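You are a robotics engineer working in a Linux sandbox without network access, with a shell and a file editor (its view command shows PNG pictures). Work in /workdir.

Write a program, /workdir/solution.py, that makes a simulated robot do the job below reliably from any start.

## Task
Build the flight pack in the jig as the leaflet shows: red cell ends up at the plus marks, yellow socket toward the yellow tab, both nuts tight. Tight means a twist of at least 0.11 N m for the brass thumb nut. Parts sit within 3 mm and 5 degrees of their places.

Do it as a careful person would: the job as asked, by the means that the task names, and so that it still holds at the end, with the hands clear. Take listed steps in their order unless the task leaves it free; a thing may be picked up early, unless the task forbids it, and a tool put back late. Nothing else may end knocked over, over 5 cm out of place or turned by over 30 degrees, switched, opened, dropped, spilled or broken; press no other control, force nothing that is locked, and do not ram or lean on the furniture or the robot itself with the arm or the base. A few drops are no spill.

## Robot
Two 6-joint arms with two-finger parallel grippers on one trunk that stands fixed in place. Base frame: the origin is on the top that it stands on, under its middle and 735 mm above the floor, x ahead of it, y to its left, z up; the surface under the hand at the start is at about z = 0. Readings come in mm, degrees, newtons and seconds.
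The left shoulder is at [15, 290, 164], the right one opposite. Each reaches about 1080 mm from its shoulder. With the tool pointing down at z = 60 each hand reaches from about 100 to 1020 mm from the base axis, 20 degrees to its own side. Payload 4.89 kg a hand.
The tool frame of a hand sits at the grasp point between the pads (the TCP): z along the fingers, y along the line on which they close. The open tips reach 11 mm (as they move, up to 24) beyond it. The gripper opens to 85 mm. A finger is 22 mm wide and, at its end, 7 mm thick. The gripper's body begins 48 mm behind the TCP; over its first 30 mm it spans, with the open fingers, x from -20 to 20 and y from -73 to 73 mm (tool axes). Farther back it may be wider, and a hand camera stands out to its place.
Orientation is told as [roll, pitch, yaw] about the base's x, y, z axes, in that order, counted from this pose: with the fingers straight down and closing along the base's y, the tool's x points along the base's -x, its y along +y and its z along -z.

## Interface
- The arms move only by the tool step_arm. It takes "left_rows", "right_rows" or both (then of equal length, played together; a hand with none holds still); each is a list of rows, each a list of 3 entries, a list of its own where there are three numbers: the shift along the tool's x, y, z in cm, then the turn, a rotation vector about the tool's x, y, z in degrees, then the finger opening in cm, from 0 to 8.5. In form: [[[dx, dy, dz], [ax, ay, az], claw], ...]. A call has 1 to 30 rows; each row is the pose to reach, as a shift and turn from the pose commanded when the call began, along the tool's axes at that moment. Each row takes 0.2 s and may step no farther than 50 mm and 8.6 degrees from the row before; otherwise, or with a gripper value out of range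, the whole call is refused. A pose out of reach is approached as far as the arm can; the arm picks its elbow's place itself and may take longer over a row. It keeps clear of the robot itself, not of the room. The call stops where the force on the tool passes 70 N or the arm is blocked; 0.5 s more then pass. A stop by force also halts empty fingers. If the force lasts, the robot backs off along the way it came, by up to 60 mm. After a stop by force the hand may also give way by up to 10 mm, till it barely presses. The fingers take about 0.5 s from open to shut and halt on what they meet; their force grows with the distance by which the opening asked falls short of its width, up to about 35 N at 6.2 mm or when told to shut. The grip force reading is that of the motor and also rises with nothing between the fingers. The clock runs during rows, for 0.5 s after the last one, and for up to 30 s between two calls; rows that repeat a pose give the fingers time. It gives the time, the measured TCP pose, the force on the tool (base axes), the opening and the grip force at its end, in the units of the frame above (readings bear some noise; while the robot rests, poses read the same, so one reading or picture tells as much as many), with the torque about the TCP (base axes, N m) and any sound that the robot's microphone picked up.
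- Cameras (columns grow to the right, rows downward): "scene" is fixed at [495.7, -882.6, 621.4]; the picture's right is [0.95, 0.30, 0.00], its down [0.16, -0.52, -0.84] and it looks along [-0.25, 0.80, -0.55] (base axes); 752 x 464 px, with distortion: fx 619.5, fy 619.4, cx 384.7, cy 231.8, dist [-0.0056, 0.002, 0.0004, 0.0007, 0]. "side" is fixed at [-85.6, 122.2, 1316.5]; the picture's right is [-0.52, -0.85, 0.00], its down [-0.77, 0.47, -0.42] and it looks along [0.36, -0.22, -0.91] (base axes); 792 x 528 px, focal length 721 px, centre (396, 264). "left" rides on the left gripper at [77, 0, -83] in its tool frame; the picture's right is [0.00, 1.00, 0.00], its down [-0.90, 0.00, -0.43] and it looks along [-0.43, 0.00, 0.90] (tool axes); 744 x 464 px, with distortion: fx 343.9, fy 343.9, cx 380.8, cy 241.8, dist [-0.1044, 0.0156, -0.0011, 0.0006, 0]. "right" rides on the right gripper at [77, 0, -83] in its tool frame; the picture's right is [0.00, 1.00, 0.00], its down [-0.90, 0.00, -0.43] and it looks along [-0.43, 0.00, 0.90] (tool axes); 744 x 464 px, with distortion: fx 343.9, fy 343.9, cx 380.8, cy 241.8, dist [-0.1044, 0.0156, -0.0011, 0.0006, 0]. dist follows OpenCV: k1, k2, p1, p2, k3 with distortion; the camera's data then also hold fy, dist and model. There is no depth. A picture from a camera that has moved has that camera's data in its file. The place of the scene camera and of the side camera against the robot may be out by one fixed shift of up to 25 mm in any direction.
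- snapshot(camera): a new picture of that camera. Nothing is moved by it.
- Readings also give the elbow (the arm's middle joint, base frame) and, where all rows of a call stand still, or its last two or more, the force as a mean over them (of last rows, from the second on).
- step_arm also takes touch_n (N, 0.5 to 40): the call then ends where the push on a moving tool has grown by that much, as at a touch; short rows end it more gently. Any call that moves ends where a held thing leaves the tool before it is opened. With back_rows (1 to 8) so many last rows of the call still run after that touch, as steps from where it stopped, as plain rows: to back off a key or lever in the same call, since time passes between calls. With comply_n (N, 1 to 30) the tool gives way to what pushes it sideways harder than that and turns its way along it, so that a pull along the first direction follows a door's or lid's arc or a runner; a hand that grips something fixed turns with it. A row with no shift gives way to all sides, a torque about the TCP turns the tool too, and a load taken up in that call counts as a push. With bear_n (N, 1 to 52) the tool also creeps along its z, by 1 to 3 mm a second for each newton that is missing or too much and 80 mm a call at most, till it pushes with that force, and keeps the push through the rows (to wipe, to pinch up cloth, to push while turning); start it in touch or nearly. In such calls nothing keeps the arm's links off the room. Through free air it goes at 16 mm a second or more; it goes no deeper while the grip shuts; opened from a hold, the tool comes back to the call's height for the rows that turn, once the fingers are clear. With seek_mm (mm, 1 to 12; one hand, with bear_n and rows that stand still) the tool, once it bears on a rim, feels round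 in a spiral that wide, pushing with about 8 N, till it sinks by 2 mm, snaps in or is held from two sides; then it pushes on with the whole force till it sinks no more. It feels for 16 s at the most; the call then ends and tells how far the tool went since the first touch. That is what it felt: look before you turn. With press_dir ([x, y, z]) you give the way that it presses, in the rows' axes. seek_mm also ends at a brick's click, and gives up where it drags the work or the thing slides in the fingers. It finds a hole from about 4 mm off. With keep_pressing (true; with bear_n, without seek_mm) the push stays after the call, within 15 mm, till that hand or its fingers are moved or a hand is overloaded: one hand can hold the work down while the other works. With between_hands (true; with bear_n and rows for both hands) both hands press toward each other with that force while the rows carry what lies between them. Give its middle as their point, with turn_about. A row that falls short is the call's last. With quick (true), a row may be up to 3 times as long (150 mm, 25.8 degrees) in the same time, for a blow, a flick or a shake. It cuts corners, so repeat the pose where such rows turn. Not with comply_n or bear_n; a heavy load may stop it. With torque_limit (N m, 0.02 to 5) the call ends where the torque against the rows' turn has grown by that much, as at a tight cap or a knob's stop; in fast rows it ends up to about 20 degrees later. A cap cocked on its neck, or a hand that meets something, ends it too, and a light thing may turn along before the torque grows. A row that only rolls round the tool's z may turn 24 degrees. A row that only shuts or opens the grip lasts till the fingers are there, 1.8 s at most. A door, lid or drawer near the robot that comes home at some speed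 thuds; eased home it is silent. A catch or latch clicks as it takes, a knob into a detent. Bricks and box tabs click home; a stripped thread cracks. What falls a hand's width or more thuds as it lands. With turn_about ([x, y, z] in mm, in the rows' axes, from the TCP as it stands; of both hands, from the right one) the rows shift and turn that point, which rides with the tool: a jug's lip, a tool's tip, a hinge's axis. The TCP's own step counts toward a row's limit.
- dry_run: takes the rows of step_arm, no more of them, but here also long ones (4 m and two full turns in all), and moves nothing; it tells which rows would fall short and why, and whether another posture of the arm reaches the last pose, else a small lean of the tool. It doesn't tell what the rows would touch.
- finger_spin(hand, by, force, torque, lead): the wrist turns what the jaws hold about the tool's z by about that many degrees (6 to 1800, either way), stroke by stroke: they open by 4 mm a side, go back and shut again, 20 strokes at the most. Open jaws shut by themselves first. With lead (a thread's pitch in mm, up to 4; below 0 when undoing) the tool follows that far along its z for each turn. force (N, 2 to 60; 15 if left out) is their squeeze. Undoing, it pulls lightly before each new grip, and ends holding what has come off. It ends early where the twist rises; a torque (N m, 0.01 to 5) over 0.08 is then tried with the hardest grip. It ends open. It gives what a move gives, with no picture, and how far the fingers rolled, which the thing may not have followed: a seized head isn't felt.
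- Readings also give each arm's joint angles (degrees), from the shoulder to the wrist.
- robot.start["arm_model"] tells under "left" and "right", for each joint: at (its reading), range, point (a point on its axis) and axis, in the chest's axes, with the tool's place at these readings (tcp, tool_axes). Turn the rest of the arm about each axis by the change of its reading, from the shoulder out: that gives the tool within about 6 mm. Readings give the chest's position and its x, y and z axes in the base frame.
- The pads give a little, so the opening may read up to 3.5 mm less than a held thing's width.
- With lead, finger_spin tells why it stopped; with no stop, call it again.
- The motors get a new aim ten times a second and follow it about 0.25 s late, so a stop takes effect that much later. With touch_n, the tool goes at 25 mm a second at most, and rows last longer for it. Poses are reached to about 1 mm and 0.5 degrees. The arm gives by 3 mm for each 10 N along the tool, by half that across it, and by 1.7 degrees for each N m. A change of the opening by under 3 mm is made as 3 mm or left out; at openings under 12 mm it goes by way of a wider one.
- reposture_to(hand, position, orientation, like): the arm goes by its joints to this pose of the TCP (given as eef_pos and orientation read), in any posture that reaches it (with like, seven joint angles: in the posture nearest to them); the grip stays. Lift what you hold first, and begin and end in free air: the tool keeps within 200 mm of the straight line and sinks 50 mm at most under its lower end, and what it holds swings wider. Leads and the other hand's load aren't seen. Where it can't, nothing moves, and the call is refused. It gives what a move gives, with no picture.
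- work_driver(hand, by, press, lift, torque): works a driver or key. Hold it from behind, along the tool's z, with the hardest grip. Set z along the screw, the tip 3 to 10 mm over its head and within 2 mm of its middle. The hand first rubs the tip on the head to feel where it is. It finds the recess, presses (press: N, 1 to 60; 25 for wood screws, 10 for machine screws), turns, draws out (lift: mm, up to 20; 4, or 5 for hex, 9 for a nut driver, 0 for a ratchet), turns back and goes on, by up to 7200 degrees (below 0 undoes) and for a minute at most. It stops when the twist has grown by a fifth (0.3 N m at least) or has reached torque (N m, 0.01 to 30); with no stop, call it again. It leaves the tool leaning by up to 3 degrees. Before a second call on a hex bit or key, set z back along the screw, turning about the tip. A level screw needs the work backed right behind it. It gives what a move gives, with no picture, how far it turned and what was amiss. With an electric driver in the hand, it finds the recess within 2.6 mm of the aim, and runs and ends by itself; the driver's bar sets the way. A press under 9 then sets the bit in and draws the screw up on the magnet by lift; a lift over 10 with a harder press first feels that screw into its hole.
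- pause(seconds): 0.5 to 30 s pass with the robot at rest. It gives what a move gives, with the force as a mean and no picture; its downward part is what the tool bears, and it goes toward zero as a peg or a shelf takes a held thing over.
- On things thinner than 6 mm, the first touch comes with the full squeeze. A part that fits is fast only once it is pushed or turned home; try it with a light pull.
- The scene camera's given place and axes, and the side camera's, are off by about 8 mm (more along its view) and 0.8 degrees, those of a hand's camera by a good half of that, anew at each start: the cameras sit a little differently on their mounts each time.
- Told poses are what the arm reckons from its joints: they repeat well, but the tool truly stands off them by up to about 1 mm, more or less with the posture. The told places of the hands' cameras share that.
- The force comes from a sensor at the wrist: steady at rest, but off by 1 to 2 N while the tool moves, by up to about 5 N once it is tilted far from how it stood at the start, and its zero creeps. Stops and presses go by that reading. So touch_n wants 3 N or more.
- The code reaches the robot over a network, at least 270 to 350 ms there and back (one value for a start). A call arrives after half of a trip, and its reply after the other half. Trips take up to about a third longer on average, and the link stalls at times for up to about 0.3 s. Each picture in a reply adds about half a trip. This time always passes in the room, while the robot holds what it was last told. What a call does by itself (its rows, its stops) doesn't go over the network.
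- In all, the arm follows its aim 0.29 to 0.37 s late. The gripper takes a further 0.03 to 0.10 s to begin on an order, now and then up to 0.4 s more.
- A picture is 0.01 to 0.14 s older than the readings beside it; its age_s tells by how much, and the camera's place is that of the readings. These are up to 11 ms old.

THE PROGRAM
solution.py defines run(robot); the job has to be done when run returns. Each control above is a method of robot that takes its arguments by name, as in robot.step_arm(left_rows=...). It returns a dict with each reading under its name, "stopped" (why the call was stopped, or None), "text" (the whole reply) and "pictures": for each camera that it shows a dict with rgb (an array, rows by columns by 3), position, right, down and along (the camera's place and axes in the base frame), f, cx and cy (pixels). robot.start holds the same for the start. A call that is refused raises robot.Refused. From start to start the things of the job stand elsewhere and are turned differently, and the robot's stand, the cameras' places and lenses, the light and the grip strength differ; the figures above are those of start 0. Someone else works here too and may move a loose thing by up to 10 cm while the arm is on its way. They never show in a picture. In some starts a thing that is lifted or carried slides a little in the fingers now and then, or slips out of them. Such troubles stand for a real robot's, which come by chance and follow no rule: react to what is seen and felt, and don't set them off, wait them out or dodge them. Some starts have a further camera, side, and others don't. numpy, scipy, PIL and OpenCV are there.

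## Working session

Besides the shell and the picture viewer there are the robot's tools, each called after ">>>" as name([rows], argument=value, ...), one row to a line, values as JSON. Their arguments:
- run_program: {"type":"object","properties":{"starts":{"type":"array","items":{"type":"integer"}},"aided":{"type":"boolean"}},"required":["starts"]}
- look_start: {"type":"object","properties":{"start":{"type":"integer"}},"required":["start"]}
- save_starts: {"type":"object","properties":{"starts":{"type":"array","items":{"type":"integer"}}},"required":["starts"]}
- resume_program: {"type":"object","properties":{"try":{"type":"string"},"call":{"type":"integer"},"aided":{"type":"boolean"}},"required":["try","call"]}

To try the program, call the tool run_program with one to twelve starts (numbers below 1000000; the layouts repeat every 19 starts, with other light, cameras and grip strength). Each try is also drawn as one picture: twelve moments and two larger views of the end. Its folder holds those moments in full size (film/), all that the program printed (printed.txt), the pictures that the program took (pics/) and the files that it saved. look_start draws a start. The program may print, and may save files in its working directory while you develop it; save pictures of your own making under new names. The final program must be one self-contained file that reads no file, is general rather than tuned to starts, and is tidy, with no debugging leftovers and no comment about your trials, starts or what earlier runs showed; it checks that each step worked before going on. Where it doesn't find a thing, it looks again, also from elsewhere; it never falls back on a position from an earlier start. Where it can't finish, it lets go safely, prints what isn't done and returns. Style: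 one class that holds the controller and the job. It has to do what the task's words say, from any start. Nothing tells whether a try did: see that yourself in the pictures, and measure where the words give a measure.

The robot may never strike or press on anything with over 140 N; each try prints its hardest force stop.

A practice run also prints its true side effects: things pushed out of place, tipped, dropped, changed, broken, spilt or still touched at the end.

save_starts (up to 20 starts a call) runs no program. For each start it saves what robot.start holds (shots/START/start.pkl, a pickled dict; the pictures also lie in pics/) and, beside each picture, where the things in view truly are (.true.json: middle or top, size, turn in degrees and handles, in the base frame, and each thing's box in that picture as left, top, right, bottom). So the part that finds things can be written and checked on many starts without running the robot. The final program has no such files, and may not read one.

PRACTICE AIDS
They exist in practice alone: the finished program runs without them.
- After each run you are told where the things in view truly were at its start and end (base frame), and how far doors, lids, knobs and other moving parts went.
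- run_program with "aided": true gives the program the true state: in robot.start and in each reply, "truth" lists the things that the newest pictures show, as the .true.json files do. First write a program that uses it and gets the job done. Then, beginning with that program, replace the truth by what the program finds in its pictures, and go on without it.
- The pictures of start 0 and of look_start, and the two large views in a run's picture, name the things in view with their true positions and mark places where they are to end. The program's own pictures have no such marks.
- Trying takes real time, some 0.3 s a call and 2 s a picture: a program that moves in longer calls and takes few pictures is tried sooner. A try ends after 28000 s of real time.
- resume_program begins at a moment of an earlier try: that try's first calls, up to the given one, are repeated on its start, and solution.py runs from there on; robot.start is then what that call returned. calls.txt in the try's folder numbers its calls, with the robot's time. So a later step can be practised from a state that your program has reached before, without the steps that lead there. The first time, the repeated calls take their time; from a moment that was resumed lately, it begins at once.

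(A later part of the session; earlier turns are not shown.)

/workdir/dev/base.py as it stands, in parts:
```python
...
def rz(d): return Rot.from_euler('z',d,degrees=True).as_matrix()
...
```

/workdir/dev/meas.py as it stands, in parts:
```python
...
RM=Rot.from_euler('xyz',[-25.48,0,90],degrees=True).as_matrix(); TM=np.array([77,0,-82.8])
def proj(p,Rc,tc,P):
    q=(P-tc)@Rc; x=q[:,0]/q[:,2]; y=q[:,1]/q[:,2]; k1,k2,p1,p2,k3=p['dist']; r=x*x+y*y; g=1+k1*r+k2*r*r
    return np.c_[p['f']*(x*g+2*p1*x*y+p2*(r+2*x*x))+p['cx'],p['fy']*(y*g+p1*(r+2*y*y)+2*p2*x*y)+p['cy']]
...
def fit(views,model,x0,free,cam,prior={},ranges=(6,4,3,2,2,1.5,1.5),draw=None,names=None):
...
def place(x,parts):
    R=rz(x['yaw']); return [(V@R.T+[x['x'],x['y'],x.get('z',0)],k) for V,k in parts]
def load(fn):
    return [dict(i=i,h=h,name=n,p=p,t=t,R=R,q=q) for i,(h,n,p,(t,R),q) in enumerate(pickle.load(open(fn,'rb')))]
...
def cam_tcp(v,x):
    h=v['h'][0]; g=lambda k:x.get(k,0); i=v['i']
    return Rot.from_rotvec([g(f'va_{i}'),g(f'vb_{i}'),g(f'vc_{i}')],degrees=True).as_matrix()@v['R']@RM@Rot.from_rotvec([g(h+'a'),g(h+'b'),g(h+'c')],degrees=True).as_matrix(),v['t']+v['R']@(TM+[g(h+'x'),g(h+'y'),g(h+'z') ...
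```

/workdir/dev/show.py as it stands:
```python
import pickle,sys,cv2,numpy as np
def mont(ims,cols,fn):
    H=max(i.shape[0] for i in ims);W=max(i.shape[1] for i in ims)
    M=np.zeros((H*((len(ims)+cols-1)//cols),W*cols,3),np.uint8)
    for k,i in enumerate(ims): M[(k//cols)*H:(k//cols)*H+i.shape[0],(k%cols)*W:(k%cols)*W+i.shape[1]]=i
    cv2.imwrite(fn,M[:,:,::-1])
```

View /workdir/v/a.png

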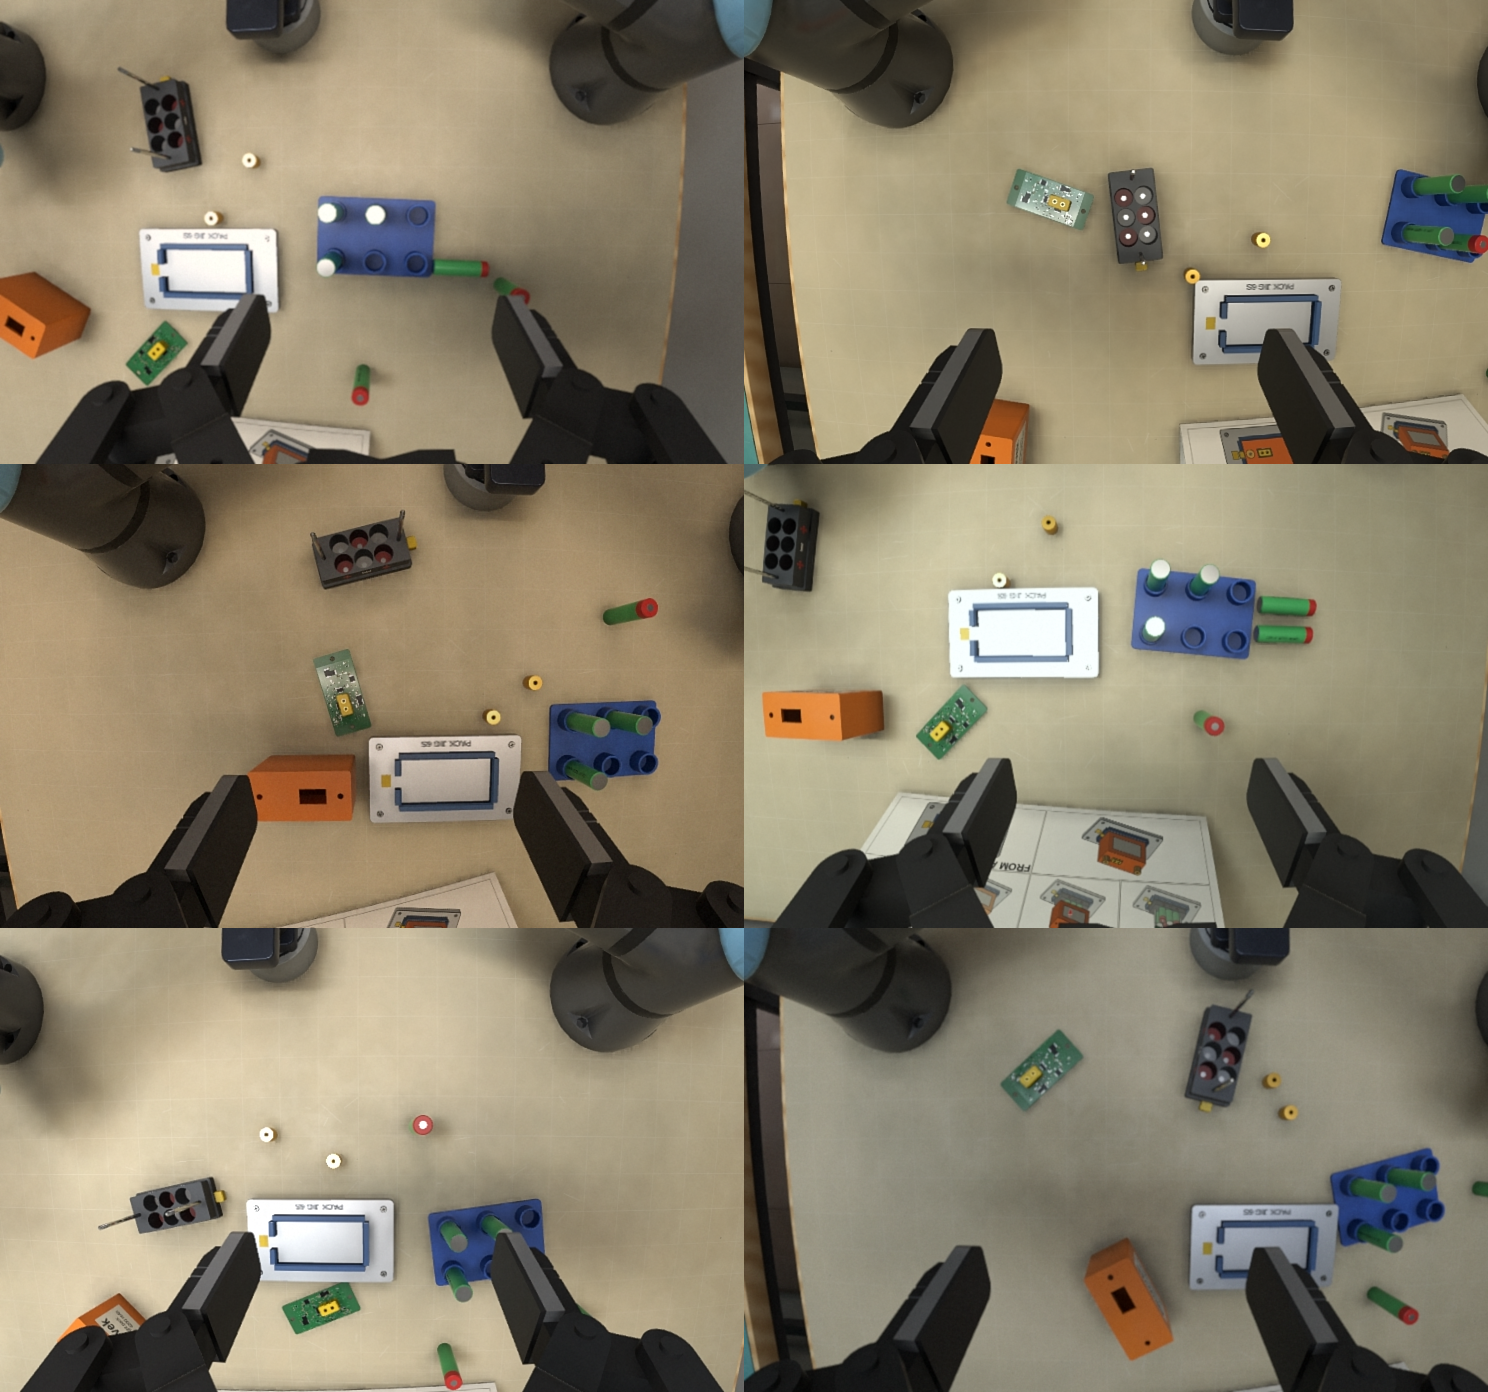

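```bash
cd /workdir; cat > dev/m4.py <<'EOF'
import sys;sys.path.insert(0,'dev')
from meas import *
from show import mont
import json,glob
cal={'rx': 1.4, 'ry': -4.98, 'rz': -9.06, 'ra': 0.41, 'rb': -0.08, 'rc': -0.08, 'lx': 1.49, 'ly': 1.73, 'lz': -6.27, 'la': -0.2, 'lb': -0.37, 'lc': -0.45}
V=[]
for i,n in enumerate((3,6,8,10,13,15,18,27)):
    p=json.load(open(f'runs/002_start0/pics/{n:03d}_left.json')); p['rgb']=cv2.imread(f'runs/002_start0/pics/{n:03d}_left.png')[:,:,::-1].copy()
    C=np.array([p['right'],p['down'],p['along']]).T; R=C@RM.T; V.append(dict(i=i,h='left',p=p,R=R,t=np.array(p['position'])-R@TM))
def leaf(x): return place(x,[(np.array([[0,-210,0],[0,210,0],[x['d'],210,x['h']],[x['d'],-210,x['h']]]),'flat')])
c=np.array([623,-3,0])+rz(8)@[-96,0,0]
x,ims=fit(V,leaf,{**cal,'x':c[0],'y':c[1],'yaw':8,'d':187,'h':265},['x','y','yaw','d','h'],cam_tcp,ranges=(15,10,6,4,3,2))
print({k:round(x[k],1) for k in ['x','y','yaw','d','h']})
v=V[0]; Y,Z=np.meshgrid(np.arange(230,-230,-.7),np.arange(280,-10,-.7)); P=np.c_[Z.ravel()*x['d']/x['h'],Y.ravel(),Z.ravel()]@rz(x['yaw']).T+[x['x'],x['y'],0]
uv=proj(v['p'],*cam_tcp(v,cal),P).reshape(*Y.shape,2).astype(np.float32); im=cv2.remap(v['p']['rgb'],uv[...,0],uv[...,1],cv2.INTER_CUBIC).astype(float)
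m=((im[...,0]>1.9*im[...,1])&(im[...,1]>1.5*im[...,2])).astype(np.uint8); m=cv2.morphologyEx(m,cv2.MORPH_CLOSE,np.ones((9,9)))
n,lab,st,c=cv2.connectedComponentsWithStats(m)
for k in range(1,n):
    if st[k,4]>300: print('y',round(230-c[k,0]*.7),'z',round(280-c[k,1]*.7),'size',st[k,2:4]*.7)
L=load('runs/003_start0/views.pkl'); o=[]
for z in (100,125):
  for v in (L[42],L[43]):
    X,Y=np.meshgrid(np.arange(120,-160,-.7),np.arange(100,-100,-.7),indexing='ij'); P=np.c_[X.ravel(),Y.ravel(),np.full(X.size,z)]
    uv=proj(v['p'],*cam_tcp(v,cal),P).reshape(*X.shape,2).astype(np.float32); i=cv2.remap(v['p']['rgb'],uv[...,0],uv[...,1],cv2.INTER_CUBIC); i=(255*(i/255)**.6).astype(np.uint8)
    for a in (-50,0,50): cv2.line(i,(int((100-a)/.7),0),(int((100-a)/.7),999),(255,0,0)); cv2.line(i,(0,int((120-a)/.7)),(999,int((120-a)/.7)),(255,0,0))
    o.append(i)
mont(o,4,'v/a.png')
EOF
python3 dev/m4.py
```

```text
n 1357 mad 0.242 inl 0.88
{'x': np.float64(527.6), 'y': np.float64(-16.5), 'yaw': np.float64(8.1), 'd': np.float64(173.0), 'h': np.float64(258.7)}
y 49 z 121 size [37.1 28.7]
y 99 z 53 size [54.6 40.6]
y -102 z 37 size [67.2 25.9]
```

View /workdir/v/a.png

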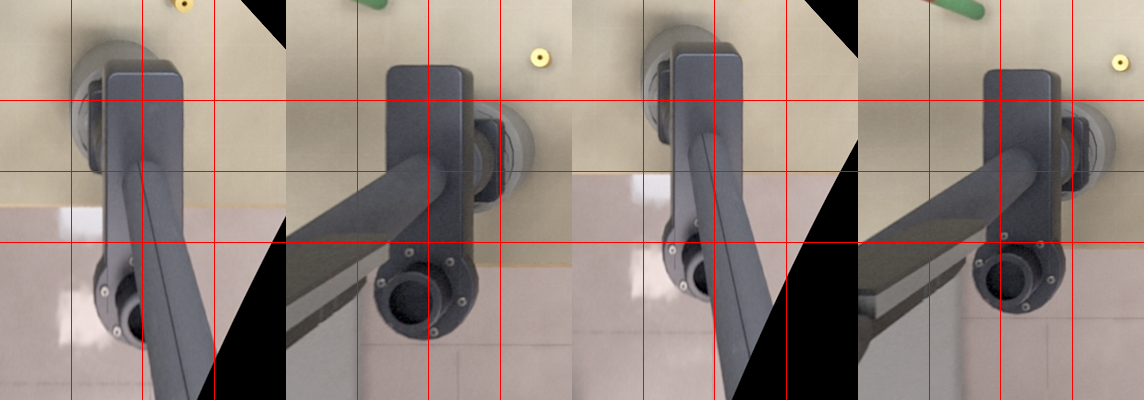

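```bash
cd /workdir; ls; ls dev runs v | head -120; cat dev/base.py; cat dev/meas.py; cat dev/show.py
```

```text
dev
pics
runs
shots
solution.py
start0
v
dev:
base.py
cal0.pkl
m1.py
m2.py
m3.py
m4.py
meas.py
show.py

runs:
002_start0
003_start0
004_start0
005_start0
006_start0
007_start1
007_start11
007_start14
007_start15
007_start2
007_start6

v:
a.png
layouts.txt
m_left_0.png
m_left_1.png
m_left_2.png
m_right_0.png
m_right_1.png
m_right_2.png
m_scene_0.png
m_scene_1.png
m_scene_2.png
m_side_0.png
m_side_1.png
m_side_2.png
import numpy as np, cv2, pickle, time
from scipy.spatial.transform import Rotation as Rot
R0=np.diag([-1.,1.,-1.])
def rz(d): return Rot.from_euler('z',d,degrees=True).as_matrix()
def ry(d): return Rot.from_euler('y',d,degrees=True).as_matrix()
def rx(d): return Rot.from_euler('x',d,degrees=True).as_matrix()
class B:
    def __init__(s,robot):
        s.r=robot; s.last=robot.start; s.claw={h:min(8.5,robot.start[h+'_opening']/10) for h in('left','right')}; s.n=0
    def pose(s,h):
        return np.array(s.last[h+'_eef_pos'],float), Rot.from_euler('xyz',s.last[h+'_orientation'],degrees=True).as_matrix()@R0
    def step(s,**k):
        s.last=s.r.step_arm(**k); 
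        if s.last['stopped']: print('STOP',s.last['stopped'])
        return s.last
    def move(s,h,p,R=None,claw=None,v=40,w=8,**k):
        if claw is not None: s.claw[h]=claw
        for it in range(4):
            p0,Ra=s.pose(h)
            if R is None: R=Ra
            d=Ra.T@(np.array(p,float)-p0); rv=Rot.from_matrix(Ra.T@R).as_rotvec(degrees=True)
            n=max(1,int(np.ceil(max(np.linalg.norm(d)/v,np.linalg.norm(rv)/w))))
            rows=[[list(d*i/n/10),list(rv*i/n),s.claw[h]] for i in range(1,n+1)]
            s.step(**{h+'_rows':rows[:30]},**k)
            if n<=30 or s.last['stopped']: break
        return s.last
    def grip(s,h,c):
        s.claw[h]=c
        return s.step(**{h+'_rows':[[[0,0,0],[0,0,0],c]]})
    def snap(s,h,name=None):
        r=s.r.snapshot(camera=h); p=r['pictures'][h]
        if name: pickle.dump((p,r.get('truth')),open(name+'.pkl','wb'))
        return p
    def camat(s,h,target,dist,R):
        al=R@np.array([-0.43,0,0.903]); c=np.array(target)-al*dist
        return s.move(h,c-R@np.array([77,0,-83.]),R)
"""dev: parametric edge fit for measuring the parts"""
import numpy as np, cv2, pickle
from scipy.spatial import ConvexHull
from scipy.spatial.transform import Rotation as Rot
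from base import rz,rx,ry,R0
RM=Rot.from_euler('xyz',[-25.48,0,90],degrees=True).as_matrix(); TM=np.array([77,0,-82.8])
def proj(p,Rc,tc,P):
    q=(P-tc)@Rc; x=q[:,0]/q[:,2]; y=q[:,1]/q[:,2]; k1,k2,p1,p2,k3=p['dist']; r=x*x+y*y; g=1+k1*r+k2*r*r
    return np.c_[p['f']*(x*g+2*p1*x*y+p2*(r+2*x*x))+p['cx'],p['fy']*(y*g+p1*(r+2*y*y)+2*p2*x*y)+p['cy']]
def rounded(lx,ly,r,n=4,c=(0,0)):
    o=[]
    for k,(sx,sy) in enumerate([(1,1),(-1,1),(-1,-1),(1,-1)]):
        for a in np.linspace(0,np.pi/2,n)+k*np.pi/2: o.append((c[0]+sx*(lx/2-r)+r*np.cos(a),c[1]+sy*(ly/2-r)+r*np.sin(a)))
    return np.array(o)
def circle(d,c=(0,0),n=32):
    a=np.arange(n)*2*np.pi/n; return np.c_[c[0]+d/2*np.cos(a),c[1]+d/2*np.sin(a)]
def flat(o,z): return np.c_[o,np.full(len(o),z)]
def prism(o,z0,z1): return np.r_[flat(o,z0),flat(o,z1)]
def blocked(V,C,P):
    E=ConvexHull(V).equations; a=E[:,:3]@C+E[:,3]+0.15; b=P@E[:,:3].T+E[:,3]+0.15
    with np.errstate(divide='ignore',invalid='ignore'): t=a/(a-b)
    lo=np.where((a>0)&(b<=0),t,0).max(1); hi=np.where((a<=0)&(b>0),t,1).min(1)
    return ~((a>0)&(b>0)).any(1)&(lo<hi)
def sample(parts,p,Rc,tc,step=3):
    S=[];off=0
    for V,kind in parts:
        if kind!='occ':
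            q=(V-tc)@Rc; uv=(q[:,:2]/q[:,2:]*p['f']).astype(np.float32); h=cv2.convexHull(uv,returnPoints=False)[:,0]
            for a,b in zip(h,np.roll(h,-1)):
                L=np.linalg.norm(uv[a]-uv[b]); n=max(1,int(L/step))
                if L<0.7: continue
                for w in (np.arange(n)+.5)/n: S.append((a+off,b+off,w))
        off+=len(V)
    S=np.array(S); return S[:,0].astype(int),S[:,1].astype(int),S[:,2:]
def fit(views,model,x0,free,cam,prior={},ranges=(6,4,3,2,2,1.5,1.5),draw=None,names=None):
    x=dict(x0); keys=list(free)
    def allv(x): return np.concatenate([V for V,k in model(x)])
    for rg in ranges:
        parts=model(x); A=allv(x); obs=[]
        for v in views:
            p=v['p']; Rc,tc=cam(v,x); a,b,w=sample(parts,p,Rc,tc); P=A[a]*(1-w)+A[b]*w
            ok=np.ones(len(P),bool)
            for V,k in parts:
                if k!='flat': ok&=~blocked(V,tc,P)
            uv=proj(p,Rc,tc,P); t=proj(p,Rc,tc,P+(A[b]-A[a])*1e-3)-uv; t/=np.linalg.norm(t,axis=1)[:,None]; n=np.c_[t[:,1],-t[:,0]]
            ok&=(uv[:,0]>8)&(uv[:,0]<736)&(uv[:,1]>8)&(uv[:,1]<456)&~((uv[:,1]>280)&(abs(uv[:,0]-390)>95))&(uv[:,1]<420)
            s=np.arange(-rg-1,rg+1.01,.25); im=cv2.GaussianBlur(p['rgb'].astype(np.float32),(0,0),.6)
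            q=(uv[:,None]+n[:,None]*s[None,:,None]).astype(np.float32); pr=cv2.remap(im,q[...,0],q[...,1],cv2.INTER_CUBIC)
            g=np.linalg.norm(pr[:,4:]-pr[:,:-4],axis=2); ss=s[2:-2]
            pk=np.zeros_like(g); pk[:,1:-1]=g[:,1:-1]*((g[:,1:-1]>=g[:,2:])&(g[:,1:-1]>g[:,:-2]))
            i=np.clip((pk**.5*np.exp(-.5*(ss/rg)**2)).argmax(1),1,len(ss)-2); r=np.arange(len(i))
            d=ss[i]+.25*np.clip(.5*(g[r,i-1]-g[r,i+1])/(g[r,i-1]-2*g[r,i]+g[r,i+1]-1e-9),-1,1)
            ok&=pk[r,i]>5
            obs.append((v,a[ok],b[ok],w[ok],(uv+n*d[:,None])[ok],n[ok],uv[ok]))
        def res(x):
            A=allv(x); return np.concatenate([((proj(v['p'],*cam(v,x),A[a]*(1-w)+A[b]*w)-t)*n).sum(1) for v,a,b,w,t,n,_ in obs])
        r0=res(x); J=np.array([(res({**x,k:x[k]+1e-3})-r0)/1e-3 for k in keys]).T
        W=np.array([1/prior.get(k,prior.get(k.rstrip('0123456789_'),10.)) for k in keys])**2; dx=np.zeros(len(keys)); e=np.array([x[k]-x0[k] for k in keys])
        for it in range(8):
            r=r0+J@dx; w=1/(1+(r/(rg*.3))**2)**2*.5
            H=J.T@(J*w[:,None])+np.diag(W); dx=-np.linalg.solve(H,J.T@(w*r0)+W*e)
        for k,d in zip(keys,dx): x[k]+=d
    r=res(x); print('n',len(r),'mad',np.median(abs(r)).round(3),'inl',(abs(r)<1).mean().round(2))
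    ims=[]
    if draw:
        A=allv(x)
        for v,a,b,w,t,n,_ in obs:
            uv=proj(v['p'],*cam(v,x),A[a]*(1-w)+A[b]*w); c=(uv.min(0)+uv.max(0))/2; z,W_,H_=draw
            M=np.array([[z,0,W_/2-z*c[0]],[0,z,H_/2-z*c[1]]]); im=cv2.warpAffine((255*(v['p']['rgb']/255)**.7).astype(np.uint8),M,(W_,H_),flags=cv2.INTER_CUBIC)
            for u in uv: cv2.circle(im,tuple(np.round(M@[*u,1]).astype(int)),1,(255,0,255),-1)
            ims.append(im)
    return x,ims
def place(x,parts):
    R=rz(x['yaw']); return [(V@R.T+[x['x'],x['y'],x.get('z',0)],k) for V,k in parts]
def load(fn):
    return [dict(i=i,h=h,name=n,p=p,t=t,R=R,q=q) for i,(h,n,p,(t,R),q) in enumerate(pickle.load(open(fn,'rb')))]
def cam_told(v,x):
    p=v['p']; C=np.array([p['right'],p['down'],p['along']]).T; u,_,w=np.linalg.svd(C); C=u@w; h=v['h'][0]; g=lambda k:x.get(k,0); i=v['i']
    C2=Rot.from_rotvec([g(f'va_{i}'),g(f'vb_{i}'),g(f'vc_{i}')],degrees=True).as_matrix()@C@Rot.from_rotvec([g(h+'a'),g(h+'b'),g(h+'c')],degrees=True).as_matrix()
    return C2,p['position']+v['R']@[g(h+'x'),g(h+'y'),g(h+'z')]+[g(f'vx_{i}'),g(f'vy_{i}'),g(f'vz_{i}')]
def cam_tcp(v,x):
    h=v['h'][0]; g=lambda k:x.get(k,0); i=v['i']
    return Rot.from_rotvec([g(f'va_{i}'),g(f'vb_{i}'),g(f'vc_{i}')],degrees=True).as_matrix()@v['R']@RM@Rot.from_rotvec([g(h+'a'),g(h+'b'),g(h+'c')],degrees=True).as_matrix(),v['t']+v['R']@(TM+[g(h+'x'),g(h+'y'),g(h+'z')])+[g(f'vx_{i}'),g(f'vy_{i}'),g(f'vz_{i}')]
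import pickle,sys,cv2,numpy as np
def mont(ims,cols,fn):
    H=max(i.shape[0] for i in ims);W=max(i.shape[1] for i in ims)
    M=np.zeros((H*((len(ims)+cols-1)//cols),W*cols,3),np.uint8)
    for k,i in enumerate(ims): M[(k//cols)*H:(k//cols)*H+i.shape[0],(k%cols)*W:(k%cols)*W+i.shape[1]]=i
    cv2.imwrite(fn,M[:,:,::-1])
```

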